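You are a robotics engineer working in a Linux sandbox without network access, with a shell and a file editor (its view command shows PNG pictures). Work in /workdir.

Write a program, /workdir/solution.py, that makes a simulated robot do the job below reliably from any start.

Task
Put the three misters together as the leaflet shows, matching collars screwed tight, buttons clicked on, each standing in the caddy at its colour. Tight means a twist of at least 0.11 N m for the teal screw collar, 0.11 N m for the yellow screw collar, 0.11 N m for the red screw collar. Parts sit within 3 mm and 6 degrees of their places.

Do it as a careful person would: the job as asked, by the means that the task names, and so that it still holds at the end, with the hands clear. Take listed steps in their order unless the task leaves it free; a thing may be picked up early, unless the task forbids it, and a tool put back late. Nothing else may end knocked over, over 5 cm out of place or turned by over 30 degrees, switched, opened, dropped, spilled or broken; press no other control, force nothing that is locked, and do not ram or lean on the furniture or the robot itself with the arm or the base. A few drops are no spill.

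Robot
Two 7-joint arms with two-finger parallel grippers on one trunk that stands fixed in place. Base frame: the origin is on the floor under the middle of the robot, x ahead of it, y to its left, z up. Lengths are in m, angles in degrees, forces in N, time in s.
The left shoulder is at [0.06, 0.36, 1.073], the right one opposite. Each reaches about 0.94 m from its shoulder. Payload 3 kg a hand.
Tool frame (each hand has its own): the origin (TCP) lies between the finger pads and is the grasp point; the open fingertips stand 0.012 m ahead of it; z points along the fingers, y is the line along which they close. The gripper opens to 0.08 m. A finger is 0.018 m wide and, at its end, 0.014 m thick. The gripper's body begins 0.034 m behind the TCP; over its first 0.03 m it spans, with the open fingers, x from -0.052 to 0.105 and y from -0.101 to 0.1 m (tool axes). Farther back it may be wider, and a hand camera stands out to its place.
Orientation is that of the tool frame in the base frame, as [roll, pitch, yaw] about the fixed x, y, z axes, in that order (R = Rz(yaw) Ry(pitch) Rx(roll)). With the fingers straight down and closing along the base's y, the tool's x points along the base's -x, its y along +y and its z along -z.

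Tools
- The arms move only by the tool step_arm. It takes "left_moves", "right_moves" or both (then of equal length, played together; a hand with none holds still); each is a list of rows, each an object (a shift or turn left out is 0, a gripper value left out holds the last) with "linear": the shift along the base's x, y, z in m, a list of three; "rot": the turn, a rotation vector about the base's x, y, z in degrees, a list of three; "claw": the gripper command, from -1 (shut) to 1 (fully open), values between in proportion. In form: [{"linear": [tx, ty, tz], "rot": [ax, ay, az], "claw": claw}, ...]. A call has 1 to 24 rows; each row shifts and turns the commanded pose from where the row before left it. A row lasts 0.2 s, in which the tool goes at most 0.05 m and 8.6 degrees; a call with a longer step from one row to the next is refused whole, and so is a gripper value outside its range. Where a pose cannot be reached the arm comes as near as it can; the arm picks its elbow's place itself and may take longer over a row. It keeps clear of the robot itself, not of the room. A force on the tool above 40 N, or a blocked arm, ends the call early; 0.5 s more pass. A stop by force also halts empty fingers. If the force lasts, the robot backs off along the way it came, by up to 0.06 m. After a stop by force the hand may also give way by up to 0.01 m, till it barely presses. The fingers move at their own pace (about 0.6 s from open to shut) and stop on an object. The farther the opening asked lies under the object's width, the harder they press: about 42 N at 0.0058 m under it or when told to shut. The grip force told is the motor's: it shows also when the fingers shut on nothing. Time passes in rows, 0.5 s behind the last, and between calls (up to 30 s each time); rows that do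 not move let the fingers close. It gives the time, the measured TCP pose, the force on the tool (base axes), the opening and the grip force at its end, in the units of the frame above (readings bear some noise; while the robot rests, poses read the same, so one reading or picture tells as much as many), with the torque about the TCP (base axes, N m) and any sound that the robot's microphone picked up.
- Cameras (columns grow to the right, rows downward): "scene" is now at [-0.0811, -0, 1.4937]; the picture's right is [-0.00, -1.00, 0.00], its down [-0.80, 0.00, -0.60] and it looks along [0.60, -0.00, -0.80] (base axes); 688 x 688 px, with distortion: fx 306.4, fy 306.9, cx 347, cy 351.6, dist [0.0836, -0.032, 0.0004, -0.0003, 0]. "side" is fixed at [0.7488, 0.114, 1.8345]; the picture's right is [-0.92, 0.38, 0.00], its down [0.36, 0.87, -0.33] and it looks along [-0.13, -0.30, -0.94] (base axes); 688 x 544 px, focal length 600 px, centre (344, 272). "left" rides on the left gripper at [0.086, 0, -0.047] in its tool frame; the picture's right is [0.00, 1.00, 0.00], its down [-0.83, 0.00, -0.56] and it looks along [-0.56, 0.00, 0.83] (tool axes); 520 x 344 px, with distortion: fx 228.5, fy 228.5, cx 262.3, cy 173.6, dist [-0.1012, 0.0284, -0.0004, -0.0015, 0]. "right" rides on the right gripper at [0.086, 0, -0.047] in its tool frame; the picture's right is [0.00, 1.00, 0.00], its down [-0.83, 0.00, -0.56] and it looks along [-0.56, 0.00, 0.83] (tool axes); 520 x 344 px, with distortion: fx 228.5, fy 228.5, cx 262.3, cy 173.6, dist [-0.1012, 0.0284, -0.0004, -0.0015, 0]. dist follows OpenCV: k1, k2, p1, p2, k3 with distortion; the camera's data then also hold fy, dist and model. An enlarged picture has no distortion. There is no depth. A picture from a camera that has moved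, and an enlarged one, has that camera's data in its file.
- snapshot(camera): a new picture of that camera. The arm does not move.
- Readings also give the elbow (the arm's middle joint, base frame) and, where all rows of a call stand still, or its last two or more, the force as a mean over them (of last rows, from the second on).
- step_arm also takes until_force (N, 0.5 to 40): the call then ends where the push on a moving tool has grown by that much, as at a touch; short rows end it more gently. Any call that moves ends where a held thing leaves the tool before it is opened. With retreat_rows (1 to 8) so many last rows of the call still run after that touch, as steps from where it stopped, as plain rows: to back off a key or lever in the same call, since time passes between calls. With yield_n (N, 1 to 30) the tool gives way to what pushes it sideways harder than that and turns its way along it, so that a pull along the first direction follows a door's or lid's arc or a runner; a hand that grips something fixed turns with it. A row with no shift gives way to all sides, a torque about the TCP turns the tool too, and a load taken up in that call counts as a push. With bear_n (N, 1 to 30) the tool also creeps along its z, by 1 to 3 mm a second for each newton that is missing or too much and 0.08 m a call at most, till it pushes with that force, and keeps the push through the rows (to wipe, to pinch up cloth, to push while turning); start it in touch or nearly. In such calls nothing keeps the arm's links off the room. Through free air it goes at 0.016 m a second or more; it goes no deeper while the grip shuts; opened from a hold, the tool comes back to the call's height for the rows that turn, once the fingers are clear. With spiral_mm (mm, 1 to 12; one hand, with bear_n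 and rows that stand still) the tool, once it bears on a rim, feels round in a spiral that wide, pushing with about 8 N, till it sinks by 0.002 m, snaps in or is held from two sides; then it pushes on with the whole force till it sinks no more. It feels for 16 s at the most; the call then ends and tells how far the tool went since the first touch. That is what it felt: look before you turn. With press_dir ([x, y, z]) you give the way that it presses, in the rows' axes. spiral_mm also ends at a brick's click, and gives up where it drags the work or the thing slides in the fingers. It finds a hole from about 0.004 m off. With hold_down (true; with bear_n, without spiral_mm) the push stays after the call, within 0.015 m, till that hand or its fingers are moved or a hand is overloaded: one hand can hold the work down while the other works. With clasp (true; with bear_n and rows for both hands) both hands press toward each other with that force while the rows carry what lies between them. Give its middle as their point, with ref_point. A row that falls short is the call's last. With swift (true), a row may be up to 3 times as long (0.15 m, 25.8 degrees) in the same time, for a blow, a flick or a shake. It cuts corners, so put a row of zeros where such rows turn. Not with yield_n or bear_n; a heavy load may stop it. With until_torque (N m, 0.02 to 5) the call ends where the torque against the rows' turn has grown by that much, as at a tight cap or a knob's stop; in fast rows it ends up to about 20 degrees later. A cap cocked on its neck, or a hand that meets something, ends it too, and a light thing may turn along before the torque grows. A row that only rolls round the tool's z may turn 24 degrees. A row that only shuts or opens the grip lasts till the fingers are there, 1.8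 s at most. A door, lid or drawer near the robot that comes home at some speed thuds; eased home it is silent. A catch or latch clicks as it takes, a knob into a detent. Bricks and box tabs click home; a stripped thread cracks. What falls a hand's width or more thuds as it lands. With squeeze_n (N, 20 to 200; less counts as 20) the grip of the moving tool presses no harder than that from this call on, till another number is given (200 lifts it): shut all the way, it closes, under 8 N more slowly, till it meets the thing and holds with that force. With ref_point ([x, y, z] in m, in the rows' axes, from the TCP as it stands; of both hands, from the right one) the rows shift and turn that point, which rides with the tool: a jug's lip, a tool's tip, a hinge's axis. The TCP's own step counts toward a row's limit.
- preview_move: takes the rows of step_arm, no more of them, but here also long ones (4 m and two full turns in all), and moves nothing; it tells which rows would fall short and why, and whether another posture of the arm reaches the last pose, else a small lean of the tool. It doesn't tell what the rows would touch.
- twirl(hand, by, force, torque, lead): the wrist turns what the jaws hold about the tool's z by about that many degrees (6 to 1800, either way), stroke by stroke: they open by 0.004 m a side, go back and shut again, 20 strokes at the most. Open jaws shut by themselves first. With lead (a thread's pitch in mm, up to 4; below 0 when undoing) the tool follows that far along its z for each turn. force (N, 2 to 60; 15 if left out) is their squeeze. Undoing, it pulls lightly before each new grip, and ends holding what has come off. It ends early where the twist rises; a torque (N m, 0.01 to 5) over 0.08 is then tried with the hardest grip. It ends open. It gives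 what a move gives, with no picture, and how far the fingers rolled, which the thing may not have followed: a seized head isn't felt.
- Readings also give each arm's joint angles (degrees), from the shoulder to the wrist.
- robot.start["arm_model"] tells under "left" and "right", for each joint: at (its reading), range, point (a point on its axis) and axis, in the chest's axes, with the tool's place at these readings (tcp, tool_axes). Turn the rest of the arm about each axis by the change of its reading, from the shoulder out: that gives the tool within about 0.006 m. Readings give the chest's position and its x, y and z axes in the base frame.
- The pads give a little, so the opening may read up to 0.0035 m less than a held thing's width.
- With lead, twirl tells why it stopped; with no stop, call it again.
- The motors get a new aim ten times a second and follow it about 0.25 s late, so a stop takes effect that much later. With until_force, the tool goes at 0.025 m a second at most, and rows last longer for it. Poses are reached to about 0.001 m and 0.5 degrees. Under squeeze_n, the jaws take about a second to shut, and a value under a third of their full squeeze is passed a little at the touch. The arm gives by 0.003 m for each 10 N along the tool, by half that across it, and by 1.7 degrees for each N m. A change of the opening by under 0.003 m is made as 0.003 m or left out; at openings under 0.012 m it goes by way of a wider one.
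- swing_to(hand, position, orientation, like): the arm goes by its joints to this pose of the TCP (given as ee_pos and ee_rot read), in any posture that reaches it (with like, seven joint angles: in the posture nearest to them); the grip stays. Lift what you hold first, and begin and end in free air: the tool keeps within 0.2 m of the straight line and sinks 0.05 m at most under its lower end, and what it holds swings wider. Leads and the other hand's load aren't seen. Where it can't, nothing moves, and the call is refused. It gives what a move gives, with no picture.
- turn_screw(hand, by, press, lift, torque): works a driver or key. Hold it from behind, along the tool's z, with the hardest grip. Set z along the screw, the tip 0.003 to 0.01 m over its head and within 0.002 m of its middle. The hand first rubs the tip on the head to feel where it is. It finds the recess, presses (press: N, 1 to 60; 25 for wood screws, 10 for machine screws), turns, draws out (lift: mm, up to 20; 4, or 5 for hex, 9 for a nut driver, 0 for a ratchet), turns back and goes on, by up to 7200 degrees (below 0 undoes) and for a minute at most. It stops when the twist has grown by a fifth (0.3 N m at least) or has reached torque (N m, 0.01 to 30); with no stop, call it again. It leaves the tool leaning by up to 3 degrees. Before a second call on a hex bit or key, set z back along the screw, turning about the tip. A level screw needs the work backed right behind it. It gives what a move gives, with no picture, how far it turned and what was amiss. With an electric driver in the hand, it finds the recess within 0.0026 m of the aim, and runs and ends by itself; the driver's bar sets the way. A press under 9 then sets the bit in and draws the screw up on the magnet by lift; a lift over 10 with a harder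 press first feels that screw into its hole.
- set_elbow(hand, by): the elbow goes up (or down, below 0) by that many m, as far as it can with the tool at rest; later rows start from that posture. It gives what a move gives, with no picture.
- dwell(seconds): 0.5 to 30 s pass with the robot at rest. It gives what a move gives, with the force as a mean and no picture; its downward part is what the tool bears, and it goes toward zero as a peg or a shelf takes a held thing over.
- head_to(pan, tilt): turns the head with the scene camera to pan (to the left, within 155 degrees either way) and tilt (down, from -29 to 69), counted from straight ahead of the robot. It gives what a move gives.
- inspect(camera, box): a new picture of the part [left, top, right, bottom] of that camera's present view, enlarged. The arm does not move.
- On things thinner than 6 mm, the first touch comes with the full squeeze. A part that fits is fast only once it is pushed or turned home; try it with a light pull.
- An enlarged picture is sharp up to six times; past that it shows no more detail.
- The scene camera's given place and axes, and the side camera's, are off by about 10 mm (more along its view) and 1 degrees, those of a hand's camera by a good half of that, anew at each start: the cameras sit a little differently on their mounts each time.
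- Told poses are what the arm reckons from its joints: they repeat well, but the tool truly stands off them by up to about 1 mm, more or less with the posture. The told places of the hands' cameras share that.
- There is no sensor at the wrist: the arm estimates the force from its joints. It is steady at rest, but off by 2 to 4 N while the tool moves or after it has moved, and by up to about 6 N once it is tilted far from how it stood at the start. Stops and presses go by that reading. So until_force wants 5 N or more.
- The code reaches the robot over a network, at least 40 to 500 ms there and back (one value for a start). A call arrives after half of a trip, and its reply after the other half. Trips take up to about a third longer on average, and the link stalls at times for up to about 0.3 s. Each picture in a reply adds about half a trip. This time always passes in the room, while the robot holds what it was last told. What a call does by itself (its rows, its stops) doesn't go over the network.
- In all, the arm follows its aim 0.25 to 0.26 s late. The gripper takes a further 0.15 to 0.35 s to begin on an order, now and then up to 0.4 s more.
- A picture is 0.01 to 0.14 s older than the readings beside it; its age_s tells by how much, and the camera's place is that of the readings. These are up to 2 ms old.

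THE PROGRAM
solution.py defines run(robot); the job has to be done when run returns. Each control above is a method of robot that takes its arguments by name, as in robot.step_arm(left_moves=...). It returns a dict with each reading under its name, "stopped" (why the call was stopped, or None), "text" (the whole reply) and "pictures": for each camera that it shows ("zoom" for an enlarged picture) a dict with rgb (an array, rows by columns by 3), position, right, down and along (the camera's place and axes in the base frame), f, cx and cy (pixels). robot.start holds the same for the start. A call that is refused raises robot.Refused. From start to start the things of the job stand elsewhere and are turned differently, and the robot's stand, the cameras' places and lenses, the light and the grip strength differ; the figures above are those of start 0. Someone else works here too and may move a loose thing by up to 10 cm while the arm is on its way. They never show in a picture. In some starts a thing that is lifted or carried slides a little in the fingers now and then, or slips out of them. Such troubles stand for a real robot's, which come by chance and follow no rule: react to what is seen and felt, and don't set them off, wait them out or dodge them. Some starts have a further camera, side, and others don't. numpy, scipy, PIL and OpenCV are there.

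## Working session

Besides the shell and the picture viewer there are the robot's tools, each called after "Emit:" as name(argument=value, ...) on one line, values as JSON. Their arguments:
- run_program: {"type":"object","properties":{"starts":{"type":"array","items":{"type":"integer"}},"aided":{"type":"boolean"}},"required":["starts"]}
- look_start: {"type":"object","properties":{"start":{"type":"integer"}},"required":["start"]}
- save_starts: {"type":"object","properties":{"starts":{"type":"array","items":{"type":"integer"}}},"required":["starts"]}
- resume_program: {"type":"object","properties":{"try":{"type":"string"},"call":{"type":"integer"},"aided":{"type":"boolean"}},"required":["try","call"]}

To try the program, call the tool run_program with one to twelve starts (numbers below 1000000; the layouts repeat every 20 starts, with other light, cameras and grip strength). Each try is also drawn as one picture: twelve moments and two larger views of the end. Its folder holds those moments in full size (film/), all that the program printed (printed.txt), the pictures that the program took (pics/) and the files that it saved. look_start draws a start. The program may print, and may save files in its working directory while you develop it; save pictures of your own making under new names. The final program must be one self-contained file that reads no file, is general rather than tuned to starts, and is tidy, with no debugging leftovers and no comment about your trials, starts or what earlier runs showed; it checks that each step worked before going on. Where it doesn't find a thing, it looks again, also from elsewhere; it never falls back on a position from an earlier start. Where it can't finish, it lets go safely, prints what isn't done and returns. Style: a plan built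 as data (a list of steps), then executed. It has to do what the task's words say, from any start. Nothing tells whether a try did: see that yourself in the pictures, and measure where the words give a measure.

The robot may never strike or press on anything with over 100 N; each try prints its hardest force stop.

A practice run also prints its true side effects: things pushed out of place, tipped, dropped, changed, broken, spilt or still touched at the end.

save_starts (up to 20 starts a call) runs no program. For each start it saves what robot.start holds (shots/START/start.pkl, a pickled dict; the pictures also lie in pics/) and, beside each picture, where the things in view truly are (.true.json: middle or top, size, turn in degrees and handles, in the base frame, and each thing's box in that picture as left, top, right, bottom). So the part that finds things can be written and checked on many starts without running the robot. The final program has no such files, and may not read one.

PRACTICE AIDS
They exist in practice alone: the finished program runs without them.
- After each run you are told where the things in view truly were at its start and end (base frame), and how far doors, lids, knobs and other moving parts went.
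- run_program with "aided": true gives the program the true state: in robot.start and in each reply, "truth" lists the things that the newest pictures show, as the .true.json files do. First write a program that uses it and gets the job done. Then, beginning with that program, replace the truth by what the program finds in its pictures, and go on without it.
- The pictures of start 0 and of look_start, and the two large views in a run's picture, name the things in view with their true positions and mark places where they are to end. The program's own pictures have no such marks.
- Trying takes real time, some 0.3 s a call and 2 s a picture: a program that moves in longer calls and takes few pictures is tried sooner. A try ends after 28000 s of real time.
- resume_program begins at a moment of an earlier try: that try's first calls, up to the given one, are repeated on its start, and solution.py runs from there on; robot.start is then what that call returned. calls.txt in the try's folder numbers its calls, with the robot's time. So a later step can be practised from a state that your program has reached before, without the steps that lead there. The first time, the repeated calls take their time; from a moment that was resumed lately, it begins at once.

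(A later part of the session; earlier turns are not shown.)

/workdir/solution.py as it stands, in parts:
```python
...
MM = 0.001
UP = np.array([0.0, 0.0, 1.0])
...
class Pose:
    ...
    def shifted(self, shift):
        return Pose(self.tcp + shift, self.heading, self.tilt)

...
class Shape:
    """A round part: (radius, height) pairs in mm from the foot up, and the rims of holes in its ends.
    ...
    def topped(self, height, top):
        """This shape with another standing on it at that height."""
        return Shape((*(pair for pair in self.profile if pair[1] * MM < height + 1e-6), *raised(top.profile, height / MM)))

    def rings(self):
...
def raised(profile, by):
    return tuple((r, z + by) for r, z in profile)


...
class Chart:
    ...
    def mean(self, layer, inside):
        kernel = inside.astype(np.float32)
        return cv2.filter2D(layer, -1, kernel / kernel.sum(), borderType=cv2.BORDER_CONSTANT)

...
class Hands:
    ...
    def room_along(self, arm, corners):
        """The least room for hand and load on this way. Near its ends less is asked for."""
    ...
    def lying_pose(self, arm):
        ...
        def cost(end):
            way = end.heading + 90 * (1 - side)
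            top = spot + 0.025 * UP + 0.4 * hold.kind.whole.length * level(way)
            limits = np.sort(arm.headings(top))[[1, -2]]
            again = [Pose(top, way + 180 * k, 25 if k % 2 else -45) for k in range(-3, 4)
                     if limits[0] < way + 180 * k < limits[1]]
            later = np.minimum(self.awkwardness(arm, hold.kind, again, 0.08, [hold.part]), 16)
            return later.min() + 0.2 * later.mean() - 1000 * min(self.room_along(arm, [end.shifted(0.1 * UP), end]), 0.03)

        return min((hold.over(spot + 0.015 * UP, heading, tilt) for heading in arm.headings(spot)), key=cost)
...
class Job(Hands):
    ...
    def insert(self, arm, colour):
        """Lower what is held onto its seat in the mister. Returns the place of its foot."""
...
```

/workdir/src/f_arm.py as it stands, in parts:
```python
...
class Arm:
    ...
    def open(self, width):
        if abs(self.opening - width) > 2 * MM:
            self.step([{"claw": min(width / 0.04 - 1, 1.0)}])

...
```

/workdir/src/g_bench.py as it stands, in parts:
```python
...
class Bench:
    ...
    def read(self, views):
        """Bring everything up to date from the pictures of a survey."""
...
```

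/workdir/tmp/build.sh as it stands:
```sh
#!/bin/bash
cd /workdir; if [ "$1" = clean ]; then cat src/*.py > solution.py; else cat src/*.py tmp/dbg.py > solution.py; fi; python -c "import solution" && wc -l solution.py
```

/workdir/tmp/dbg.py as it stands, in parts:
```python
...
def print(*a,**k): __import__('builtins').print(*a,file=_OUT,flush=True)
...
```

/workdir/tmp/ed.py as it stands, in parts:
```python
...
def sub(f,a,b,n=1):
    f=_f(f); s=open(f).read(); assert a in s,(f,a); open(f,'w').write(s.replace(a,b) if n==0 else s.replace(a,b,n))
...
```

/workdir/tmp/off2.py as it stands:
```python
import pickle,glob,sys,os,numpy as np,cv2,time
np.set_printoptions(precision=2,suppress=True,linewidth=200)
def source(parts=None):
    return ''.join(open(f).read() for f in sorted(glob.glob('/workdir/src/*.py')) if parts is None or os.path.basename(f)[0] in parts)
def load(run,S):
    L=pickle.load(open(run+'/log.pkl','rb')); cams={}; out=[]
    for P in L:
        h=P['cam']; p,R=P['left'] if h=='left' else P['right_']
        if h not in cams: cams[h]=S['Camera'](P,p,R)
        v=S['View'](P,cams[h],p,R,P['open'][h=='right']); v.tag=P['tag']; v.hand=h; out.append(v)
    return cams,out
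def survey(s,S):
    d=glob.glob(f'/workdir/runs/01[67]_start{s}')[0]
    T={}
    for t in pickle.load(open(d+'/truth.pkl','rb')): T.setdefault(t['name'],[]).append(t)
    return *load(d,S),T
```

```bash
cd /workdir; cat tmp/dbg.py; cat tmp/mock.py
```

```text
# DEV HOOKS
import pickle as _pk, sys as _sys, traceback as _tb
np.set_printoptions(precision=1,suppress=True,linewidth=200)
LOG=[]; _J={}; _T={}
_OUT=open('log.txt','w') if __name__!='solution' else None
def print(*a,**k): __import__('builtins').print(*a,file=_OUT,flush=True)
def _say(*a): print('%7.1f'%_J['job'].link.state['time_s'],*a)
def _caller():
    f=_sys._getframe(2); n=[]
    while f and len(n)<6:
        if not f.f_code.co_name.startswith(('_','<')): n.append(f.f_code.co_name)
        f=f.f_back
    return n
_call=Link.call
def _c(self,control,**k):
    j0=self.state.get(k.get('hand','left')+'_joint angles'); r=_call(self,control,**k)
    if control=='swing_to': _say('  SWING',k['hand'],np.array(j0).astype(int),np.array(r[k['hand']+'_joint angles']).astype(int))
    if control=='set_elbow': _say('  elbow',k['hand'],np.array(j0).astype(int),np.array(r[k['hand']+'_joint angles']).astype(int))
    if r.get('stopped') and 'until_force' not in k: _say('STOP',control,r['stopped'])
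    if r.get('heard'): _say('HEARD',r['heard'])
    return r
Link.call=_c
_look=Arm.look
def _l(self,points=None,margin=.008):
    v=_look(self,points,margin); st=self.link.state
    P=dict(jpg=cv2.imencode('.jpg',v.rgb,[cv2.IMWRITE_JPEG_QUALITY,98,cv2.IMWRITE_JPEG_SAMPLING_FACTOR,cv2.IMWRITE_JPEG_SAMPLING_FACTOR_444])[1],f=v.focal[0],fy=v.focal[1],cx=v.centre[0]+.5,cy=v.centre[1]+.5,dist=v.dist)
    P.update(cam=self.side,tag=[n for n in _caller() if n!='view_of'][0],tcp=v.tcp,axes=v.axes,open=v.opening,truth=st.get('truth'),t=st['time_s'],corr=self.camera.correction.copy(),white=self.camera.white,mount=(self.camera.place,self.camera.axes),fits=[],hold=self.hold and (self.hold.kind.name,self.hold.offset.copy(),self.hold.tilt))
    v.log=P; v.index=len(LOG); LOG.append(P); return v
Arm.look=_l
def _near(view,p,word=None):
    T=[t for t in view.log['truth'] or [] if 'foot_top_z' in t and (word is None or word in t['name'])]
    if not T: return ''
    t=min(T,key=lambda t:apart(t['centre'],p)); return 'true %s d %s z %s tilt %s'%(t['name'],(np.array(t['centre'][:2])-p[:2])*1e3,t['foot_top_z'],t.get('tilt'))
_NAMES={id(v):k for k,v in list(globals().items()) if isinstance(v,Shape)}
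_NAMES.update({id(k.whole):'MISTER' for k in BODIES[1:]}); _NAMES.update({id(k.shape):'SHOULDERS' for k in BODIES})
_WORD={'NECK':'bottle','BOTTLE':'bottle','PUMP':'pump','COLLAR':'collar','BUTTON':'button','CAPPED':'pump','MISTER':'bottle','WHOLE_PUMP':'pump','SHOULDERS':'bottle'}
_align=align
def align(views,outline,pose,start,spread,reach,correction=lambda x:None):
    x,share=_align(views,outline,pose,start,spread,reach,correction)
    if len(views)==1 and hasattr(views[0],'log'):
        v=views[0]; o,R=pose(x); px=v.project(o+outline(v,x)[0]@R.T); v.log['fits'].append(dict(start=np.array(start),x=x,share=share,px=px[sample(v.open,px)>.99])); v.log['mask']=cv2.imencode('.png',(v.open*255).astype(np.uint8))[1]
        if outline is Caddy.outline: _say('  #%d caddy %.2f shift'%(v.index,share),(x-start)*[1e3,1e3,1])
    elif len(x)==9: _say('  calib %.2f'%share,x*[1e3,1e3,1,1e3,1e3,1e3,10,10,10])
    return x,share
_fu=fit_upright
def fit_upright(view,shape,foot,reach,rise=.1*MM):
    x,share=_fu(view,shape,foot,reach,rise); n=_NAMES.get(id(shape),'SHOULDERS' if shape.cut else 'CAPPED'); view.log['fits'][-1]['shape']=n
    _say('  #%d %s %.2f'%(view.index,n,share),x*1e3,'shift',(x-foot)*1e3,_near(view,x,_WORD.get(n))); return x,share
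_ps=paint_share
def paint_share(view,shape,foot,axes,surface):
    p=_ps(view,shape,foot,axes,surface)
    if _caller()[0]=='sight': _say('     paint %.2f'%p)
    return p
_refit=Hold.refit
def _r(self,view):
    o,t=self.offset.copy(),self.tilt; s=_refit(self,view); foot=view.tcp+view.axes@self.point
    _say('  #%d hold %s %.2f'%(view.index,self.kind.name,s),o*1e3,'d',(self.offset-o)*1e3,'dtilt %.1f'%(self.tilt-t),'z %.1f'%(foot[2]*1e3),_near(view,foot,_WORD[_NAMES[id(self.kind.whole)]])); return s
Hold.refit=_r
def _wrap(cls,name,after):
    f=getattr(cls,name)
    def _g(self,*a,**k):
        r=f(self,*a,**k); after(self,r,*a); return r
    setattr(cls,name,_g)
_pick=Hands.pick
def _p(s,arm,part,grip): _say('pick',part,*((arm.side,int(grip.heading),grip.tilt) if arm else ())); _pick(s,arm,part,grip)
Hands.pick=_p
_wrap(Hands,'lower',lambda s,r,arm,h,stops:_say('  lower',r,'h %d'%h,(s.foot_in(arm)-stops[-1])*1e3,arm.reading('wrist_force')))
_wrap(Hands,'close_on',lambda s,r,arm,*a:_say('  grip',arm.side,'%.1f'%(arm.opening*1e3),arm.hold.offset*1e3,'F %.0f'%arm.reading('grip_force')))
_wrap(Job,'stroke',lambda s,r,arm,c:_say('  stroke',int(s.turned[c]),'z %.1f'%(s.bench.part(COLLARS,c).foot[2]*1e3),arm.reading('joint angles')[6]))
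_TW=[]
def _rel(s,arm):
    if not s.link.robot.start.get('truth'): return ''
    c=arm.hold.part.colour; T=s.link.robot.snapshot(camera=s.other(arm).side).get('truth') or []
    y={t['name'].split()[-1]:t.get('yaw') for t in T if t['name'].startswith(c) and t['name'].split()[-1] in('bottle','collar')}
    try: return 'rel %.0f'%wrap(y['collar']-y['bottle'])
    except Exception: return str(y)
_twist=Job.twist
def _tw(s,arm):
    a=_rel(s,arm); h=arm.pose.heading; helper=s.other(arm); op=helper.open
    def rd(): return (arm.reading('ft_torque')[2]-helper.reading('ft_torque')[2])/2
    def o(w): b=rd(); op(w); _TW.append(b-rd())
    helper.open=o
    try: _twist(s,arm)
    finally: del helper.open; _say('  twist',np.round(np.array(_TW)*100).astype(int),a,_rel(s,arm),'hand %.0f'%(arm.pose.heading-h)); _TW.clear()
Job.twist=_tw
def _rd(b,r,views):
    T={}
    for v in views:
        for t in v.log['truth'] or []: T[t['name'],tuple(np.round(t['centre'],2))]=t
    class _V: log=dict(truth=list(T.values()))
    _say('read caddy',b.caddy.numbers*[1e3,1e3,1],'stand',b.stand,'leaflet',b.leaflet and (b.leaflet[0]*1e3,b.leaflet[1]),'bare',len(b.bare))
    for p in b.parts.values():
        if not p.fitted:
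            n='' if p.foot is None else _near(_V,p.foot,p.kind.name.replace('body','bottle')); print('        ',p,None if p.foot is None else p.foot*1e3,n.split(' z ')[0])
_wrap(Bench,'read',_rd)
def _lose(p,r,place):
    j=_J['job']; _say('LOST',p,place*1e3,[round(a.opening*1e3,1) for a in j.arms])
    if j.link.robot.start.get('truth'):
        for t in j.link.robot.snapshot(camera='scene').get('truth') or []:
            if p.kind.name.replace('body','bottle') in t['name']: print('       ',t['name'],np.array(t['centre'])*1e3,t.get('foot_top_z'),t.get('tilt'))
_wrap(Part,'lose',_lose)
_ff=fit_fallen
def fit_fallen(views,shape,surface,middle,axes,blocks):
    r=_ff(views,shape,surface,middle,axes,blocks); sh,foot,axis=r; m=foot+axis*shape.middle[2]
    T=[t for v in views for t in v.log['truth'] or [] if _WORD[_NAMES[id(shape)]] in t['name']]; t=min(T,key=lambda t:np.linalg.norm(t['centre']-m),default=None)
    _say('  #%d-%d fallen %.2f'%(views[0].index,views[-1].index,sh),'guess',middle*1e3,'mid',m*1e3,'lean %.0f bearing %.0f'%(np.degrees(np.arccos(np.clip(axis[2],-1,1))),bearing(axis)),t and (t['name'],t['centre'],t['tilt']))
    axes=turn(np.degrees(np.arccos(np.clip(axis[2],-1,1)))*level(bearing(axis)+90))
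    for v in views: v.log['fits'].append(dict(share=sh,px=v.project(foot+shape.outline(v,foot,axes)[0]@axes.T)))
    return r
_res=Hands.rescues
def _rs(s,arm,part):
    W=list(_res(s,arm,part))
    for r in sorted(W,key=lambda r:r.cost)[:1]: _say('  rescue',arm.side,'%.1f'%r.cost,'open %.0f at %.0f'%(r.opening*1e3,(r.grip.tcp-part.foot)@part.axis*1e3),'grip',r.grip.tcp*1e3,'h %.0f t %.0f lean %.0f'%(r.grip.heading,r.grip.tilt,r.lean),'end',r.end and (r.end.tcp*1e3,'h %.0f t %.0f'%(r.end.heading,r.end.tilt)))
    return W
Hands.rescues=_rs
_wrap(Job,'clear_way',lambda s,r,part,*a:r and _say('  CLEARED for',part))
_lg=Job.let_go
def _lg2(s):
    e=_sys.exc_info()[1]
    if e is not None and not isinstance(e,Trouble): print(_tb.format_exc())
    for a in s.arms: _say('  joints',a.side,a.reading('joint angles').astype(int),a.tcp*1e3,'h %.0f t %.0f'%(a.pose.heading,a.pose.tilt))
    _lg(s)
Job.let_go=_lg2
_init=Job.__init__
def _i(self,robot): _init(self,robot); _J['job']=self
Job.__init__=_i
_attempt=attempt
def attempt(job,step):
    _say('==',step.text); r=_attempt(job,step); _pk.dump(LOG,open('log.pkl','wb')); return r
_run=run
def run(robot):
    try: _run(robot)
    except Exception: print(_tb.format_exc())
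    finally: _pk.dump(LOG,open('log.pkl','wb')); _say('end')
import sys; sys.path.insert(0,'tmp')
from off2 import *
import warnings; warnings.simplefilter('ignore')
exec(source())
C=pickle.load(open('tmp/calib.pkl','rb'))
class Mock:
    class Refused(Exception): pass
    def __init__(s):
        s.p={'left':np.array([.514,.21,1.13]),'right':np.array([.478,-.267,1.08])}; s.R={h:attitude(0) for h in s.p}; s.o={h:.08 for h in s.p}; s.t=0; s.start=s.read()
    def read(s):
        d={'time_s':s.t,'heard':'snap'}
        for h in s.p: d.update({h+'_ee_pos':s.p[h].copy(),h+'_ee_rot':Rotation.from_matrix(s.R[h]).as_euler('xyz',degrees=True),h+'_opening':s.o[h],h+'_joint angles':[0]*7})
        return d
    def step_arm(s,left_moves=(),right_moves=(),**k):
        for h,rows in (('left',left_moves),('right',right_moves)):
            for r in rows:
                s.p[h]=s.p[h]+r.get('linear',0); s.R[h]=turn(r.get('rot',(0,0,0)))@s.R[h]; s.t+=.2
                if 'claw' in r: s.o[h]=(r['claw']+1)*.04; s.t+=1
        s.t+=.8
        return s.read()
def setup(s):
    f=f'tmp/bench{s}.pkl'
    if not os.path.exists(f):
        cams,V,T=survey(s,globals())
        for h,cm in cams.items(): cm.correction,cm.white=C[s][0][h]
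        b=Bench(); b.find_caddy(V); calibrate([v for v in V if v.hand=='right'],b.caddy,.004)
        for h,cm in cams.items(): cm.correction,cm.white=C[s][0][h]
        b.find_tall_things([v for v in V if v.hand=='right']); t=T.get('mister leaflet',[None])[0] or ({'centre':[1.086,-.385,0],'yaw':-46} if s==8 else {'centre':[.866,-.485,0],'yaw':-45} if s==12 else None)
        if t: b.leaflet=(at_height(t['centre'],TABLE)-.0985*level(t['yaw']+90),t['yaw'])
        b.read(V)
        for cm in cams.values(): cm.picture=None
        pickle.dump((b.caddy,b.stand,b.leaflet,{(k[0].name,k[1]):p.foot for k,p in b.parts.items()},(b.bare,b.elbow_room),cams,T),open(f,'wb'))
    return pickle.load(open(f,'rb'))
def nop(*a,**k): pass
PLAN=[p for p in PLAN if p.action is not Job.survey]
Hands.survey=Hands.sight=Job.twist=nop; Hands.inspect_hold=staticmethod(nop)
Job.sight_collar=nop
Job.sight_hole=lambda s,arm,c:s.bench.caddy.hole(c)
Job.sight_mister=lambda s,arm,c,shapes,rise=0:[at_height(s.bench.axis(c),z) for _,z in shapes]
def _shut(s,w): s.link.robot.o[s.side]=w; s.link.state=s.link.robot.read()
Arm.shut=_shut
_lower=Hands.lower
def lower(s,arm,h,stops): _lower(s,arm,h,stops); arm.step([{'linear':[0,0,.005]}]); return True
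Hands.lower=lower
_ch=Hands.choose; OUT=[]
def choose(s,part,tilts,on):
    r=_ch(s,part,tilts,on); LAST[:]=['%s%s:%.1f%s'%(part.kind.name[:2],'!'*(len(tilts)>7),r[0],r[1] and r[1].side[0]+str(r[2].tilt))]; return r
LAST=[]; _pk=Hands.pick
def pick(s,*a):
    if '!' in LAST[0] or float(LAST[0].split(':')[1].split('.')[0].replace('infNone','99'))>4: OUT.append(LAST[0])
    _pk(s,*a)
Hands.pick=pick
Hands.choose=choose
_st=Job.stroke
def stroke(s,arm,c): a=s.turned[c]; _st(s,arm,c); s.bench.part(COLLARS,c).foot[2]=COLLARS.seat-.005*min(s.turned[c]/700,1); s.turned[c]-a<150 and s.turned[c]<800 and OUT.append('%d'%(s.turned[c]-a)+arm.side[0]+('%d'%round(arm.pose.tilt) if abs(arm.pose.tilt)>1 else ''))
Job.stroke=stroke
_init=Job.__init__
for s in [int(a) for a in sys.argv[1:]] or range(20):
    cad,st,lf,feet,bare,cams,T=setup(s); errs=[]
    for (k,c),f in feet.items():
        e=min(apart(t['centre'],f) for n,ts in T.items() if k in n and (k in('pump','button') or c in n) for t in ts) if f is not None else 9
        if e>.006: errs.append((k,c,round(e,3)))
    def init(j,robot):
        _init(j,robot); b=j.bench; b.caddy,b.stand,b.leaflet,(b.bare,b.elbow_room)=cad,st,lf,bare
        for k,p in b.parts.items(): p.foot=feet[k[0].name,k[1]]
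        for a in j.arms: a.camera=cams[a.side]
    Job.__init__=init; OUT.clear(); t0=time.time(); m=Mock()
    print('==',s,errs)
    run(m); print('  ',' '.join(OUT),'| %.0fs cpu, %.0fs robot'%(time.time()-t0,m.t),flush=True)
```

```bash
cd /workdir; cp -r src tmp/src_034; cat src/*.py > /tmp/all.py; awk 'length>120{print FILENAME": "FNR": "length}' src/*.py; python - <<'E'
import ast,re
src=open('/tmp/all.py').read(); t=ast.parse(src)
names=set()
for n in ast.walk(t):
    if isinstance(n,(ast.FunctionDef,ast.ClassDef)): names.add(n.name)
    elif isinstance(n,ast.Name) and isinstance(n.ctx,ast.Store): names.add(n.id)
    elif isinstance(n,ast.Attribute) and isinstance(n.ctx,ast.Store): names.add(n.attr)
    elif isinstance(n,ast.alias): names.add(n.asname or n.name)
    elif isinstance(n,ast.arg): names.add(n.arg)
for n in sorted(names):
    if len(re.findall(r'\b'+n+r'\b',src))<2: print('once:',n)
# unused args / locals per function
for f in ast.walk(t):
    if isinstance(f,ast.FunctionDef):
        loads={n.id for n in ast.walk(f) if isinstance(n,ast.Name) and isinstance(n.ctx,ast.Load)}
        st={n.id for n in ast.walk(f) if isinstance(n,ast.Name) and isinstance(n.ctx,ast.Store)}|{a.arg for a in f.args.args}
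        u=st-loads-{'_','self'}
        if u: print(f.name,u)
E
wc -c /tmp/all.py; cat runs/034_start209/printed.txt | head -20
```

```text
src/c_fit.py: 48: 123
src/h_job.py: 361: 122
once: __str__
outline {'view', 'numbers'}
104527 /tmp/all.py
```

```bash
cd /workdir; cat tmp/ed.py; python - <<'E'
import sys; sys.path.insert(0,'tmp')
from ed import *
sub('c_fit','''        return Shape((*(pair for pair in self.profile if pair[1] * MM < height + 1e-6), *raised(top.profile, height / MM)))
''','''        below = (pair for pair in self.profile if pair[1] * MM < height + 1e-6)
        return Shape((*below, *raised(top.profile, height / MM)))
''')
sub('h_job','''            return later.min() + 0.2 * later.mean() - 1000 * min(self.room_along(arm, [end.shifted(0.1 * UP), end]), 0.03)
''','''            room = self.room_along(arm, [end.shifted(0.1 * UP), end])
            return later.min() + 0.2 * later.mean() - 1000 * min(room, 0.03)
''')
E
tmp/build.sh clean; cp solution.py tmp/clean_035.py
```

```text
import glob
def _f(f): return '/workdir/'+f if '/' in f else glob.glob(f'/workdir/src/{f}*.py')[0]
def sub(f,a,b,n=1):
    f=_f(f); s=open(f).read(); assert a in s,(f,a); open(f,'w').write(s.replace(a,b) if n==0 else s.replace(a,b,n))
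def cut(f,a,b,new):
    f=_f(f); s=open(f).read(); i=s.index(a); j=s.index(b,i) if b else len(s); open(f,'w').write(s[:i]+new+s[j:])
2253 solution.py
```

Emit:
run_program(starts=[1000,1001,1002,1003,1004,1005,1006,1007,1008,1009,1010,1011])

```text
start 1000: the program ran to its end; ended at 1160 s after 824 calls; force stops 0; side effects: none; picture: runs/035_start1000/film.png
truly, at the start (base frame, m): wooden caddy middle [0.599, 0.058, 0.816], turned -54.0 degrees; teal mister bottle middle [0.613, -0.099, 0.849], turned 159.0 degrees; spray pump middle [0.456, 0.138, 0.867], turned -45.0 degrees; yellow mister bottle middle [0.708, -0.079, 0.849], turned 116.0 degrees; spray pump middle [0.488, 0.17, 0.867], turned -45.0 degrees; red mister bottle middle [0.639, -0.196, 0.849], turned 98.0 degrees; spray pump middle [0.52, 0.202, 0.867], turned -45.0 degrees; teal screw collar middle [0.762, -0.031, 0.808], turned -20.0 degrees; spray button middle [0.521, -0.072, 0.807], turned -177.0 degrees; yellow screw collar middle [0.728, -0.299, 0.808], turned -101.0 degrees; spray button middle [0.444, 0.037, 0.807], turned 100.0 degrees; red screw collar middle [0.81, -0.081, 0.808], turned -57.0 degrees; spray button middle [0.582, -0.047, 0.807], turned -78.0 degrees; pail's wire loop middle [0.645, 0.352, 0.898], turned to -0.0 degrees (shut 0.0, open 85.0); wide wash brush middle [0.672, 0.467, 0.901], turned -55.0 degrees; black flat brush middle [0.691, 0.481, 0.902], turned -48.0 degrees
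truly, at the end (base frame, m): wooden caddy middle [0.599, 0.058, 0.816], turned -54.0 degrees; teal mister bottle middle [0.568, 0.116, 0.857], turned 89.0 degrees; spray pump middle [0.567, 0.115, 0.874], turned -139.0 degrees; yellow mister bottle middle [0.605, 0.063, 0.857], turned 103.0 degrees; spray pump middle [0.605, 0.062, 0.874], turned -138.0 degrees; red mister bottle middle [0.644, 0.01, 0.857], turned 27.0 degrees; spray pump middle [0.645, 0.01, 0.874], turned -146.0 degrees; teal screw collar middle [0.568, 0.116, 0.903], turned -100.0 degrees; spray button middle [0.567, 0.115, 0.931], turned -166.0 degrees; yellow screw collar middle [0.605, 0.063, 0.903], turned -23.0 degrees; spray button middle [0.645, 0.01, 0.931], turned 56.0 degrees; red screw collar middle [0.644, 0.01, 0.903], turned 117.0 degrees; spray button middle [0.605, 0.062, 0.931], turned -71.0 degrees
truly, parts that move: pail's wire loop turns from 0 (shut) to 85 (open) degrees: -0 at the start, -0 to -0 on the way, -0 at the end
All three misters are put together and stand in the caddy.

start 1001: the program ran to its end; ended at 1467 s after 846 calls; force stops 0; side effects: none; picture: runs/035_start1001/film.png
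truly, at the start (base frame, m): wooden caddy middle [0.61, 0.115, 0.816], turned -45.0 degrees; teal mister bottle middle [0.657, -0.151, 0.849], turned 169.0 degrees; spray pump middle [0.456, 0.209, 0.867], turned -45.0 degrees; yellow mister bottle middle [0.757, 0.024, 0.849], turned -70.0 degrees; spray pump middle [0.488, 0.24, 0.867], turned -45.0 degrees; red mister bottle middle [0.609, -0.037, 0.849], turned -164.0 degrees; spray pump middle [0.52, 0.272, 0.867], turned -45.0 degrees; teal screw collar middle [0.803, -0.013, 0.808], turned 33.0 degrees; spray button middle [0.508, 0.114, 0.807], turned 77.0 degrees; yellow screw collar middle [0.716, -0.112, 0.808], turned 87.0 degrees; spray button middle [0.589, 0.036, 0.807], turned 109.0 degrees; red screw collar middle [0.682, -0.013, 0.808], turned 157.0 degrees; spray button middle [0.498, -0.027, 0.807], turned -91.0 degrees; drying stand middle [0.488, 0.24, 0.85], turned 45.0 degrees; pail's wire loop middle [0.645, 0.422, 0.898], turned to -0.0 degrees (shut 0.0, open 85.0); wide wash brush middle [0.672, 0.538, 0.901], turned -55.0 degrees
truly, at the end (base frame, m): wooden caddy middle [0.61, 0.115, 0.816], turned -45.0 degrees; teal mister bottle middle [0.569, 0.167, 0.857], turned 79.0 degrees; spray pump middle [0.569, 0.167, 0.874], turned -174.0 degrees; yellow mister bottle middle [0.616, 0.121, 0.857], turned -142.0 degrees; spray pump middle [0.616, 0.121, 0.874], turned -137.0 degrees; red mister bottle middle [0.661, 0.075, 0.857], turned 71.0 degrees; spray pump middle [0.661, 0.076, 0.874], turned 169.0 degrees; teal screw collar middle [0.569, 0.167, 0.903], turned 48.0 degrees; spray button middle [0.661, 0.076, 0.931], turned -60.0 degrees; yellow screw collar middle [0.616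, 0.121, 0.903], turned 127.0 degrees; spray button middle [0.616, 0.121, 0.931], turned 7.0 degrees; red screw collar middle [0.661, 0.075, 0.903], turned 125.0 degrees; spray button middle [0.569, 0.167, 0.931], turned -70.0 degrees; pail's wire loop middle [0.645, 0.422, 0.898], turned to -0.0 degrees (shut 0.0, open 85.0)
truly, parts that move: pail's wire loop turns from 0 (shut) to 85 (open) degrees: -0 at the start, -0 to -0 on the way, -0 at the end
All three misters are put together and stand in the caddy.

start 1002: the program ran to its end; ended at 1124 s after 805 calls; force stops 0; side effects: none; picture: runs/035_start1002/film.png
truly, at the start (base frame, m): wooden caddy middle [0.612, -0.029, 0.816], turned -39.0 degrees; teal mister bottle middle [0.68, -0.184, 0.849], turned -49.0 degrees; spray pump middle [0.45, 0.035, 0.867], turned -41.0 degrees; yellow mister bottle middle [0.76, -0.088, 0.849], turned -61.0 degrees; spray pump middle [0.479, 0.069, 0.867], turned -41.0 degrees; red mister bottle middle [0.491, -0.093, 0.849], turned -147.0 degrees; spray pump middle [0.509, 0.103, 0.867], turned -41.0 degrees; teal screw collar middle [0.794, -0.157, 0.808], turned -122.0 degrees; spray button middle [0.41, -0.054, 0.807], turned 20.0 degrees; yellow screw collar middle [0.707, -0.242, 0.808], turned -104.0 degrees; spray button middle [0.581, -0.137, 0.807], turned -22.0 degrees; red screw collar middle [0.756, -0.209, 0.808], turned -34.0 degrees; spray button middle [0.459, -0.041, 0.807], turned -19.0 degrees; pail's wire loop middle [0.645, 0.281, 0.898], turned to -0.0 degrees (shut 0.0, open 85.0); wide wash brush middle [0.672, 0.396, 0.901], turned -55.0 degrees; drying stand middle [0.479, 0.069, 0.85], turned 49.0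 degrees
truly, at the end (base frame, m): wooden caddy middle [0.613, -0.029, 0.816], turned -39.0 degrees; teal mister bottle middle [0.568, 0.018, 0.857], turned -107.0 degrees; spray pump middle [0.567, 0.018, 0.874], turned -139.0 degrees; yellow mister bottle middle [0.617, -0.024, 0.857], turned -137.0 degrees; spray pump middle [0.617, -0.024, 0.874], turned -141.0 degrees; red mister bottle middle [0.668, -0.064, 0.857], turned 116.0 degrees; spray pump middle [0.668, -0.064, 0.874], turned -134.0 degrees; teal screw collar middle [0.568, 0.018, 0.903], turned -53.0 degrees; spray button middle [0.617, -0.024, 0.931], turned 1.0 degrees; yellow screw collar middle [0.617, -0.024, 0.903], turned 37.0 degrees; spray button middle [0.567, 0.018, 0.931], turned -9.0 degrees; red screw collar middle [0.668, -0.064, 0.903], turned 127.0 degrees; spray button middle [0.668, -0.064, 0.931], turned -1.0 degrees
truly, parts that move: pail's wire loop turns from 0 (shut) to 85 (open) degrees: -0 at the start, -0 to -0 on the way, -0 at the end
All three misters are put together and stand in the caddy.

start 1003: the program ran to its end; ended at 1485 s after 892 calls; force stops 0; side effects: none; picture: runs/035_start1003/film.png
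truly, at the start (base frame, m): wooden caddy middle [0.577, -0.032, 0.816], turned -51.0 degrees; teal mister bottle middle [0.637, -0.192, 0.849], turned 129.0 degrees; spray pump middle [0.421, 0.032, 0.867], turned -45.0 degrees; yellow mister bottle middle [0.558, -0.173, 0.849], turned -20.0 degrees; spray pump middle [0.453, 0.064, 0.867], turned -45.0 degrees; red mister bottle middle [0.577, -0.259, 0.849], turned -168.0 degrees; spray pump middle [0.484, 0.095, 0.867], turned -45.0 degrees; teal screw collar middle [0.715, -0.15, 0.808], turned -141.0 degrees; spray button middle [0.523, -0.093, 0.807], turned -7.0 degrees; yellow screw collar middle [0.685, -0.267, 0.808], turned 152.0 degrees; spray button middle [0.457, -0.023, 0.807], turned -28.0 degrees; red screw collar middle [0.75, -0.211, 0.808], turned -92.0 degrees; spray button middle [0.438, -0.134, 0.807], turned 125.0 degrees; pail's wire loop middle [0.61, 0.246, 0.898], turned to -0.0 degrees (shut 0.0, open 85.0); wide wash brush middle [0.637, 0.361, 0.901], turned -55.0 degrees; black flat brush middle [0.656, 0.375, 0.902], turned -48.0 degrees
truly, at the end (base frame, m): wooden caddy middle [0.577, -0.032, 0.816], turned -51.0 degrees; teal mister bottle middle [0.542, 0.024, 0.857], turned 72.0 degrees; spray pump middle [0.542, 0.024, 0.874], turned -135.0 degrees; yellow mister bottle middle [0.582, -0.028, 0.857], turned -75.0 degrees; spray pump middle [0.582, -0.028, 0.874], turned -119.0 degrees; red mister bottle middle [0.624, -0.077, 0.857], turned 125.0 degrees; spray pump middle [0.624, -0.077, 0.874], turned -146.0 degrees; teal screw collar middle [0.542, 0.024, 0.903], turned -90.0 degrees; spray button middle [0.582, -0.028, 0.931], turned 16.0 degrees; yellow screw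 collar middle [0.582, -0.028, 0.903], turned -56.0 degrees; spray button middle [0.624, -0.077, 0.931], turned -71.0 degrees; red screw collar middle [0.624, -0.077, 0.903], turned -94.0 degrees; spray button middle [0.542, 0.024, 0.931], turned 132.0 degrees
truly, parts that move: pail's wire loop turns from 0 (shut) to 85 (open) degrees: -0 at the start, -0 to -0 on the way, -0 at the end
start the red collar on its thread: the right hand shut to 0.0 mm
All three misters are put together and stand in the caddy.

start 1004: the program ran to its end; ended at 1194 s after 857 calls; force stops 0; side effects: none; picture: runs/035_start1004/film.png
truly, at the start (base frame, m): wooden caddy middle [0.654, 0.12, 0.816], turned -36.0 degrees; teal mister bottle middle [0.679, -0.059, 0.849], turned -48.0 degrees; spray pump middle [0.491, 0.173, 0.867], turned -45.0 degrees; yellow mister bottle middle [0.791, 0.009, 0.849], turned 164.0 degrees; spray pump middle [0.523, 0.205, 0.867], turned -45.0 degrees; red mister bottle middle [0.644, -0.12, 0.849], turned 159.0 degrees; spray pump middle [0.555, 0.237, 0.867], turned -45.0 degrees; teal screw collar middle [0.719, -0.129, 0.808], turned -120.0 degrees; spray button middle [0.439, 0.09, 0.807], turned 131.0 degrees; yellow screw collar middle [0.689, -0.197, 0.808], turned 64.0 degrees; spray button middle [0.564, 0.055, 0.807], turned -106.0 degrees; red screw collar middle [0.885, -0.063, 0.808], turned -32.0 degrees; spray button middle [0.582, -0.016, 0.807], turned -162.0 degrees; pail's wire loop middle [0.68, 0.387, 0.898], turned to -0.0 degrees (shut 0.0, open 85.0); drying stand middle [0.523, 0.205, 0.85], turned 45.0 degrees; wide wash brush middle [0.708, 0.502, 0.901], turned -55.0 degrees
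truly, at the end (base frame, m): wooden caddy middle [0.654, 0.12, 0.816], turned -36.0 degrees; teal mister bottle middle [0.607, 0.166, 0.857], turned -113.0 degrees; spray pump middle [0.606, 0.166, 0.874], turned -113.0 degrees; yellow mister bottle middle [0.66, 0.127, 0.857], turned 58.0 degrees; spray pump middle [0.66, 0.127, 0.874], turned -139.0 degrees; red mister bottle middle [0.711, 0.089, 0.857], turned 97.0 degrees; spray pump middle [0.711, 0.088, 0.874], turned -135.0 degrees; teal screw collar middle [0.607, 0.166, 0.903], turned 13.0 degrees; spray button middle [0.711, 0.088, 0.931], turned 44.0 degrees; yellow screw collar middle [0.66, 0.127, 0.903], turned 158.0 degrees; spray button middle [0.66, 0.127, 0.931], turned -90.0 degrees; red screw collar middle [0.711, 0.089, 0.903], turned 67.0 degrees; spray button middle [0.606, 0.166, 0.931], turned -145.0 degrees
truly, parts that move: pail's wire loop turns from 0 (shut) to 85 (open) degrees: -0 at the start, -0 to -0 on the way, -0 at the end
All three misters are put together and stand in the caddy.

start 1005: the program ran to its end; ended at 1297 s after 823 calls; force stops 0; side effects: none; picture: runs/035_start1005/film.png
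truly, at the start (base frame, m): wooden caddy middle [0.644, 0.025, 0.816], turned -50.0 degrees; teal mister bottle middle [0.724, -0.111, 0.849], turned -87.0 degrees; spray pump middle [0.513, 0.109, 0.867], turned -44.0 degrees; yellow mister bottle middle [0.525, -0.009, 0.849], turned 112.0 degrees; spray pump middle [0.544, 0.142, 0.867], turned -44.0 degrees; red mister bottle middle [0.59, -0.068, 0.849], turned -3.0 degrees; spray pump middle [0.575, 0.174, 0.867], turned -44.0 degrees; teal screw collar middle [0.781, -0.072, 0.808], turned -10.0 degrees; spray button middle [0.456, 0.041, 0.807], turned 77.0 degrees; yellow screw collar middle [0.689, -0.243, 0.808], turned -27.0 degrees; spray button middle [0.566, -0.137, 0.807], turned -37.0 degrees; red screw collar middle [0.784, -0.143, 0.808], turned -57.0 degrees; spray button middle [0.635, -0.115, 0.807], turned 28.0 degrees; drying stand middle [0.544, 0.142, 0.85], turned 46.0 degrees; pail's wire loop middle [0.68, 0.316, 0.898], turned to -0.0 degrees (shut 0.0, open 85.0); wide wash brush middle [0.708, 0.431, 0.901], turned -55.0 degrees
truly, at the end (base frame, m): wooden caddy middle [0.644, 0.025, 0.816], turned -50.0 degrees; teal mister bottle middle [0.609, 0.08, 0.857], turned -83.0 degrees; spray pump middle [0.609, 0.08, 0.874], turned -130.0 degrees; yellow mister bottle middle [0.65, 0.03, 0.857], turned 26.0 degrees; spray pump middle [0.65, 0.03, 0.874], turned -138.0 degrees; red mister bottle middle [0.693, -0.02, 0.857], turned -86.0 degrees; spray pump middle [0.692, -0.02, 0.874], turned -149.0 degrees; teal screw collar middle [0.609, 0.08, 0.903], turned -21.0 degrees; spray button middle [0.692, -0.02, 0.931], turned 90.0 degrees; yellow screw collar middle [0.65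, 0.03, 0.903], turned -26.0 degrees; spray button middle [0.609, 0.08, 0.931], turned -23.0 degrees; red screw collar middle [0.693, -0.02, 0.903], turned 58.0 degrees; spray button middle [0.65, 0.03, 0.931], turned 40.0 degrees
truly, parts that move: pail's wire loop turns from 0 (shut) to 85 (open) degrees: -0 at the start, -0 to -0 on the way, -0 at the end
All three misters are put together and stand in the caddy.

start 1006: the program ran to its end; ended at 1673 s after 1169 calls; force stops 0; side effects: none; picture: runs/035_start1006/film.png
truly, at the start (base frame, m): wooden caddy middle [0.589, 0.037, 0.816], turned -39.0 degrees; teal mister bottle middle [0.675, -0.081, 0.849], turned -63.0 degrees; spray pump middle [0.427, 0.103, 0.867], turned -50.0 degrees; yellow mister bottle middle [0.519, -0.083, 0.849], turned -147.0 degrees; spray pump middle [0.462, 0.132, 0.867], turned -50.0 degrees; red mister bottle middle [0.62, -0.146, 0.849], turned 133.0 degrees; spray pump middle [0.496, 0.161, 0.867], turned -50.0 degrees; teal screw collar middle [0.791, -0.126, 0.808], turned 117.0 degrees; spray button middle [0.395, -0.032, 0.807], turned -18.0 degrees; yellow screw collar middle [0.613, -0.225, 0.808], turned -95.0 degrees; spray button middle [0.574, -0.113, 0.807], turned -33.0 degrees; red screw collar middle [0.704, -0.22, 0.808], turned -93.0 degrees; spray button middle [0.709, -0.122, 0.807], turned -151.0 degrees; pail's wire loop middle [0.61, 0.316, 0.898], turned to -0.0 degrees (shut 0.0, open 85.0); wide wash brush middle [0.637, 0.431, 0.901], turned -55.0 degrees; drying stand middle [0.462, 0.132, 0.85], turned 40.0 degrees
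truly, at the end (base frame, m): wooden caddy middle [0.597, 0.053, 0.816], turned -29.0 degrees; teal mister bottle middle [0.544, 0.092, 0.857], turned -132.0 degrees; spray pump middle [0.545, 0.092, 0.874], turned -131.0 degrees; yellow mister bottle middle [0.601, 0.061, 0.857], turned 138.0 degrees; spray pump middle [0.601, 0.061, 0.874], turned -138.0 degrees; red mister bottle middle [0.658, 0.027, 0.857], turned 94.0 degrees; spray pump middle [0.658, 0.027, 0.874], turned -130.0 degrees; teal screw collar middle [0.544, 0.092, 0.903], turned -40.0 degrees; spray button middle [0.601, 0.061, 0.931], turned -16.0 degrees; yellow screw collar middle [0.601, 0.061, 0.903], turned 16.0 degrees; spray button middle [0.545, 0.092, 0.931], turned -8.0 degrees; red screw collar middle [0.658, 0.027, 0.903], turned 117.0 degrees; spray button middle [0.877, -0.141, 0.808], turned -131.0 degrees; mister leaflet middle [0.923, -0.36, 0.933], turned -44.0 degrees; taped painting middle [1.194, 0.122, 0.802], turned 133.0 degrees; palette plate middle [0.847, 0.285, 0.816], turned 135.0 degrees
truly, parts that move: pail's wire loop turns from 0 (shut) to 85 (open) degrees: -0 at the start, -0 to -0 on the way, -0 at the end
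stand the yellow bottle in the caddy: the left arm was stopped: stopped in row 2 (left hand): the held thing left the tool; the commanded pose is now the measured one
click a button onto the red mister: the right arm was stopped: stopped in row 10 (right hand): the held thing left the tool; the commanded pose is now the measured one
click a button onto the red mister: the right arm has no clear way to [ 0.849 -0.154  0.866]
click a button onto the red mister: the right arm was stopped: stopped in row 1 (right hand): the arm was blocked (forearm on something outside); the commanded pose is now the measured one
click a button onto the red mister: the right arm has no clear way to [ 0.478 -0.083  0.836]
Not done: click a button onto the red mister

start 1007: the program ran to its end; ended at 1518 s after 893 calls; force stops 0; side effects: none; picture: runs/035_start1007/film.png
truly, at the start (base frame, m): wooden caddy middle [0.558, 0.023, 0.816], turned -56.0 degrees; teal mister bottle middle [0.718, -0.245, 0.849], turned 45.0 degrees; spray pump middle [0.407, 0.087, 0.867], turned -42.0 degrees; yellow mister bottle middle [0.444, -0.095, 0.849], turned 86.0 degrees; spray pump middle [0.437, 0.12, 0.867], turned -42.0 degrees; red mister bottle middle [0.619, -0.137, 0.849], turned 88.0 degrees; spray pump middle [0.468, 0.154, 0.867], turned -42.0 degrees; teal screw collar middle [0.766, -0.182, 0.808], turned -54.0 degrees; spray button middle [0.463, -0.017, 0.807], turned -106.0 degrees; yellow screw collar middle [0.662, -0.285, 0.808], turned -88.0 degrees; spray button middle [0.505, -0.114, 0.807], turned -166.0 degrees; red screw collar middle [0.723, -0.079, 0.808], turned 108.0 degrees; spray button middle [0.593, -0.191, 0.807], turned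 12.0 degrees; pail's wire loop middle [0.61, 0.316, 0.898], turned to -0.0 degrees (shut 0.0, open 85.0); drying stand middle [0.437, 0.12, 0.85], turned 48.0 degrees; wide wash brush middle [0.637, 0.431, 0.901], turned -55.0 degrees
truly, at the end (base frame, m): wooden caddy middle [0.558, 0.023, 0.816], turned -56.0 degrees; teal mister bottle middle [0.528, 0.081, 0.857], turned 22.0 degrees; spray pump middle [0.528, 0.081, 0.874], turned -144.0 degrees; yellow mister bottle middle [0.565, 0.027, 0.857], turned 4.0 degrees; spray pump middle [0.565, 0.027, 0.874], turned -140.0 degrees; red mister bottle middle [0.601, -0.026, 0.857], turned 10.0 degrees; spray pump middle [0.601, -0.027, 0.874], turned -150.0 degrees; teal screw collar middle [0.528, 0.081, 0.903], turned 133.0 degrees; spray button middle [0.601, -0.027, 0.931], turned -105.0 degrees; yellow screw collar middle [0.565, 0.027, 0.903], turned -23.0 degrees; spray button middle [0.565, 0.027, 0.931], turned -158.0 degrees; red screw collar middle [0.601, -0.026, 0.903], turned 126.0 degrees; spray button middle [0.528, 0.081, 0.931], turned 38.0 degrees
truly, parts that move: pail's wire loop turns from 0 (shut) to 85 (open) degrees: -0 at the start, -0 to -0 on the way, -0 at the end
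start the yellow collar on its thread: the yellow mister's collar is not where it was seen
All three misters are put together and stand in the caddy.

start 1008: the program ran to its end; ended at 1366 s after 952 calls; force stops 0; side effects: none; picture: runs/035_start1008/film.png
truly, at the start (base frame, m): wooden caddy middle [0.732, 0.035, 0.816], turned -37.0 degrees; teal mister bottle middle [0.852, -0.067, 0.849], turned -45.0 degrees; spray pump middle [0.57, 0.102, 0.867], turned -49.0 degrees; yellow mister bottle middle [0.717, -0.102, 0.849], turned 61.0 degrees; spray pump middle [0.604, 0.131, 0.867], turned -49.0 degrees; red mister bottle middle [0.587, -0.026, 0.849], turned -27.0 degrees; spray pump middle [0.638, 0.161, 0.867], turned -49.0 degrees; teal screw collar middle [0.922, -0.103, 0.808], turned -77.0 degrees; spray button middle [0.558, -0.072, 0.807], turned 168.0 degrees; yellow screw collar middle [0.825, -0.124, 0.808], turned 111.0 degrees; spray button middle [0.665, -0.027, 0.807], turned 83.0 degrees; red screw collar middle [0.781, -0.242, 0.808], turned -102.0 degrees; spray button middle [0.754, -0.138, 0.807], turned -128.0 degrees; pail's wire loop middle [0.751, 0.316, 0.898], turned to -0.0 degrees (shut 0.0, open 85.0); drying stand middle [0.604, 0.131, 0.85], turned 41.0 degrees; wide wash brush middle [0.778, 0.431, 0.901], turned -55.0 degrees
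truly, at the end (base frame, m): wooden caddy middle [0.732, 0.035, 0.816], turned -38.0 degrees; teal mister bottle middle [0.685, 0.082, 0.857], turned -73.0 degrees; spray pump middle [0.686, 0.082, 0.874], turned -119.0 degrees; yellow mister bottle middle [0.736, 0.041, 0.857], turned -34.0 degrees; spray pump middle [0.736, 0.04, 0.874], turned -148.0 degrees; red mister bottle middle [0.787, 0.001, 0.857], turned 162.0 degrees; spray pump middle [0.787, 0.002, 0.874], turned -153.0 degrees; teal screw collar middle [0.685, 0.082, 0.903], turned -121.0 degrees; spray button middle [0.686, 0.082, 0.931], turned 173.0 degrees; yellow screw collar middle [0.736, 0.041, 0.903], turned 47.0 degrees; spray button middle [0.787, 0.002, 0.931], turned 51.0 degrees; red screw collar middle [0.787, 0.001, 0.903], turned 120.0 degrees; spray button middle [0.736, 0.04, 0.931], turned -144.0 degrees
truly, parts that move: pail's wire loop turns from 0 (shut) to 85 (open) degrees: -0 at the start, -0 to -0 on the way, -0 at the end
All three misters are put together and stand in the caddy.

start 1009: the program ran to its end; ended at 1092 s after 807 calls; force stops 0; side effects: none; picture: runs/035_start1009/film.png
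truly, at the start (base frame, m): wooden caddy middle [0.57, 0.071, 0.816], turned 29.0 degrees; teal mister bottle middle [0.619, -0.134, 0.849], turned -76.0 degrees; spray pump middle [0.4, 0.084, 0.867], turned -49.0 degrees; yellow mister bottle middle [0.455, -0.042, 0.849], turned 123.0 degrees; spray pump middle [0.434, 0.114, 0.867], turned -49.0 degrees; red mister bottle middle [0.521, -0.165, 0.849], turned -62.0 degrees; spray pump middle [0.468, 0.143, 0.867], turned -49.0 degrees; teal screw collar middle [0.716, -0.023, 0.808], turned 130.0 degrees; spray button middle [0.349, 0.014, 0.807], turned -67.0 degrees; yellow screw collar middle [0.655, -0.067, 0.808], turned -64.0 degrees; spray button middle [0.501, -0.081, 0.807], turned -77.0 degrees; red screw collar middle [0.661, -0.256, 0.808], turned -39.0 degrees; spray button middle [0.551, -0.109, 0.807], turned -19.0 degrees; pail's wire loop middle [0.61, 0.316, 0.898], turned to -0.0 degrees (shut 0.0, open 85.0); drying stand middle [0.434, 0.114, 0.85], turned 41.0 degrees; wide wash brush middle [0.637, 0.431, 0.901], turned -55.0 degrees
truly, at the end (base frame, m): wooden caddy middle [0.571, 0.071, 0.816], turned 29.0 degrees; teal mister bottle middle [0.511, 0.046, 0.857], turned -158.0 degrees; spray pump middle [0.511, 0.046, 0.874], turned -135.0 degrees; yellow mister bottle middle [0.566, 0.078, 0.857], turned 58.0 degrees; spray pump middle [0.566, 0.078, 0.874], turned -128.0 degrees; red mister bottle middle [0.624, 0.11, 0.857], turned -115.0 degrees; spray pump middle [0.624, 0.11, 0.874], turned -124.0 degrees; teal screw collar middle [0.511, 0.046, 0.903], turned 175.0 degrees; spray button middle [0.624, 0.11, 0.931], turned -39.0 degrees; yellow screw collar middle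 [0.566, 0.078, 0.903], turned -59.0 degrees; spray button middle [0.566, 0.078, 0.931], turned -69.0 degrees; red screw collar middle [0.624, 0.11, 0.903], turned 70.0 degrees; spray button middle [0.511, 0.046, 0.931], turned -4.0 degrees
truly, parts that move: pail's wire loop turns from 0 (shut) to 85 (open) degrees: -0 at the start, -0 to -0 on the way, -0 at the end
All three misters are put together and stand in the caddy.

start 1010: the program ran to its end; ended at 1919 s after 1112 calls; force stops 0; side effects: ms button0 on the floor; picture: runs/035_start1010/film.png
truly, at the start (base frame, m): wooden caddy middle [0.618, 0.019, 0.816], turned 125.0 degrees; teal mister bottle middle [0.53, -0.071, 0.849], turned 139.0 degrees; spray pump middle [0.421, 0.109, 0.867], turned -48.0 degrees; yellow mister bottle middle [0.56, -0.134, 0.849], turned -170.0 degrees; spray pump middle [0.454, 0.139, 0.867], turned -48.0 degrees; red mister bottle middle [0.359, 0.044, 0.849], turned -23.0 degrees; spray pump middle [0.487, 0.17, 0.867], turned -48.0 degrees; teal screw collar middle [0.777, -0.125, 0.808], turned 128.0 degrees; spray button middle [0.457, -0.109, 0.807], turned -19.0 degrees; yellow screw collar middle [0.637, -0.249, 0.808], turned 151.0 degrees; spray button middle [0.656, -0.137, 0.807], turned 124.0 degrees; red screw collar middle [0.617, -0.175, 0.808], turned -31.0 degrees; spray button middle [0.578, -0.2, 0.807], turned 77.0 degrees; pail's wire loop middle [0.61, 0.316, 0.898], turned to -0.0 degrees (shut 0.0, open 85.0); drying stand middle [0.454, 0.139, 0.85], turned 42.0 degrees; wide wash brush middle [0.637, 0.431, 0.901], turned -55.0 degrees
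truly, at the end (base frame, m): wooden caddy middle [0.619, 0.02, 0.816], turned 125.0 degrees; teal mister bottle middle [0.649, -0.039, 0.857], turned 61.0 degrees; spray pump middle [0.649, -0.038, 0.874], turned -127.0 degrees; yellow mister bottle middle [0.613, 0.015, 0.857], turned 117.0 degrees; spray pump middle [0.612, 0.015, 0.874], turned -133.0 degrees; red mister bottle middle [0.574, 0.068, 0.857], turned -90.0 degrees; spray pump middle [0.575, 0.068, 0.874], turned -133.0 degrees; teal screw collar middle [0.649, -0.039, 0.903], turned -62.0 degrees; spray button middle [0.237, -0.267, 0.008], turned -139.0 degrees; yellow screw collar middle [0.613, 0.015, 0.903], turned -86.0 degrees; spray button middle [0.575, 0.068, 0.931], turned 153.0 degrees; red screw collar middle [0.574, 0.068, 0.903], turned 54.0 degrees; spray button middle [0.612, 0.015, 0.931], turned 94.0 degrees
truly, parts that move: pail's wire loop turns from 0 (shut) to 85 (open) degrees: -0 at the start, -0 to -0 on the way, -0 at the end
click a button onto the teal mister: the teal mister's button is not where it was seen
click a button onto the teal mister: the right arm was stopped: stopped in row 8 (right hand): the held thing left the tool; the commanded pose is now the measured one
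click a button onto the teal mister: the teal mister's button is not to be seen
click a button onto the teal mister: the teal mister's button is not to be seen
Not done: click a button onto the teal mister

start 1011: the program ran to its end; ended at 1247 s after 793 calls; force stops 0; side effects: none; picture: runs/035_start1011/film.png
truly, at the start (base frame, m): wooden caddy middle [0.657, 0.098, 0.816], turned -54.0 degrees; teal mister bottle middle [0.73, -0.065, 0.849], turned 179.0 degrees; spray pump middle [0.481, 0.141, 0.867], turned -47.0 degrees; yellow mister bottle middle [0.533, 0.088, 0.849], turned 125.0 degrees; spray pump middle [0.514, 0.172, 0.867], turned -47.0 degrees; red mister bottle middle [0.648, -0.13, 0.849], turned -133.0 degrees; spray pump middle [0.547, 0.203, 0.867], turned -47.0 degrees; teal screw collar middle [0.774, -0.015, 0.808], turned 79.0 degrees; spray button middle [0.64, -0.061, 0.807], turned 98.0 degrees; yellow screw collar middle [0.748, -0.147, 0.808], turned 34.0 degrees; spray button middle [0.619, 0.021, 0.807], turned -89.0 degrees; red screw collar middle [0.827, -0.12, 0.808], turned -27.0 degrees; spray button middle [0.555, -0.025, 0.807], turned -131.0 degrees; drying stand middle [0.514, 0.172, 0.85], turned 43.0 degrees; pail's wire loop middle [0.68, 0.387, 0.898], turned to -0.0 degrees (shut 0.0, open 85.0); wide wash brush middle [0.708, 0.502, 0.901], turned -55.0 degrees
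truly, at the end (base frame, m): wooden caddy middle [0.657, 0.098, 0.816], turned -53.0 degrees; teal mister bottle middle [0.625, 0.155, 0.857], turned 110.0 degrees; spray pump middle [0.625, 0.155, 0.874], turned -117.0 degrees; yellow mister bottle middle [0.663, 0.103, 0.857], turned 44.0 degrees; spray pump middle [0.663, 0.103, 0.874], turned -131.0 degrees; red mister bottle middle [0.702, 0.05, 0.857], turned 121.0 degrees; spray pump middle [0.702, 0.051, 0.874], turned -178.0 degrees; teal screw collar middle [0.625, 0.155, 0.903], turned 47.0 degrees; spray button middle [0.663, 0.103, 0.931], turned 109.0 degrees; yellow screw collar middle [0.663, 0.103, 0.903], turned -172.0 degrees; spray button middle [0.702, 0.051, 0.931], turned -79.0 degrees; red screw collar middle [0.702, 0.05, 0.903], turned -11.0 degrees; spray button middle [0.625, 0.155, 0.931], turned -123.0 degrees
truly, parts that move: pail's wire loop turns from 0 (shut) to 85 (open) degrees: -0 at the start, -0 to -0 on the way, -0 at the end
All three misters are put together and stand in the caddy.
```

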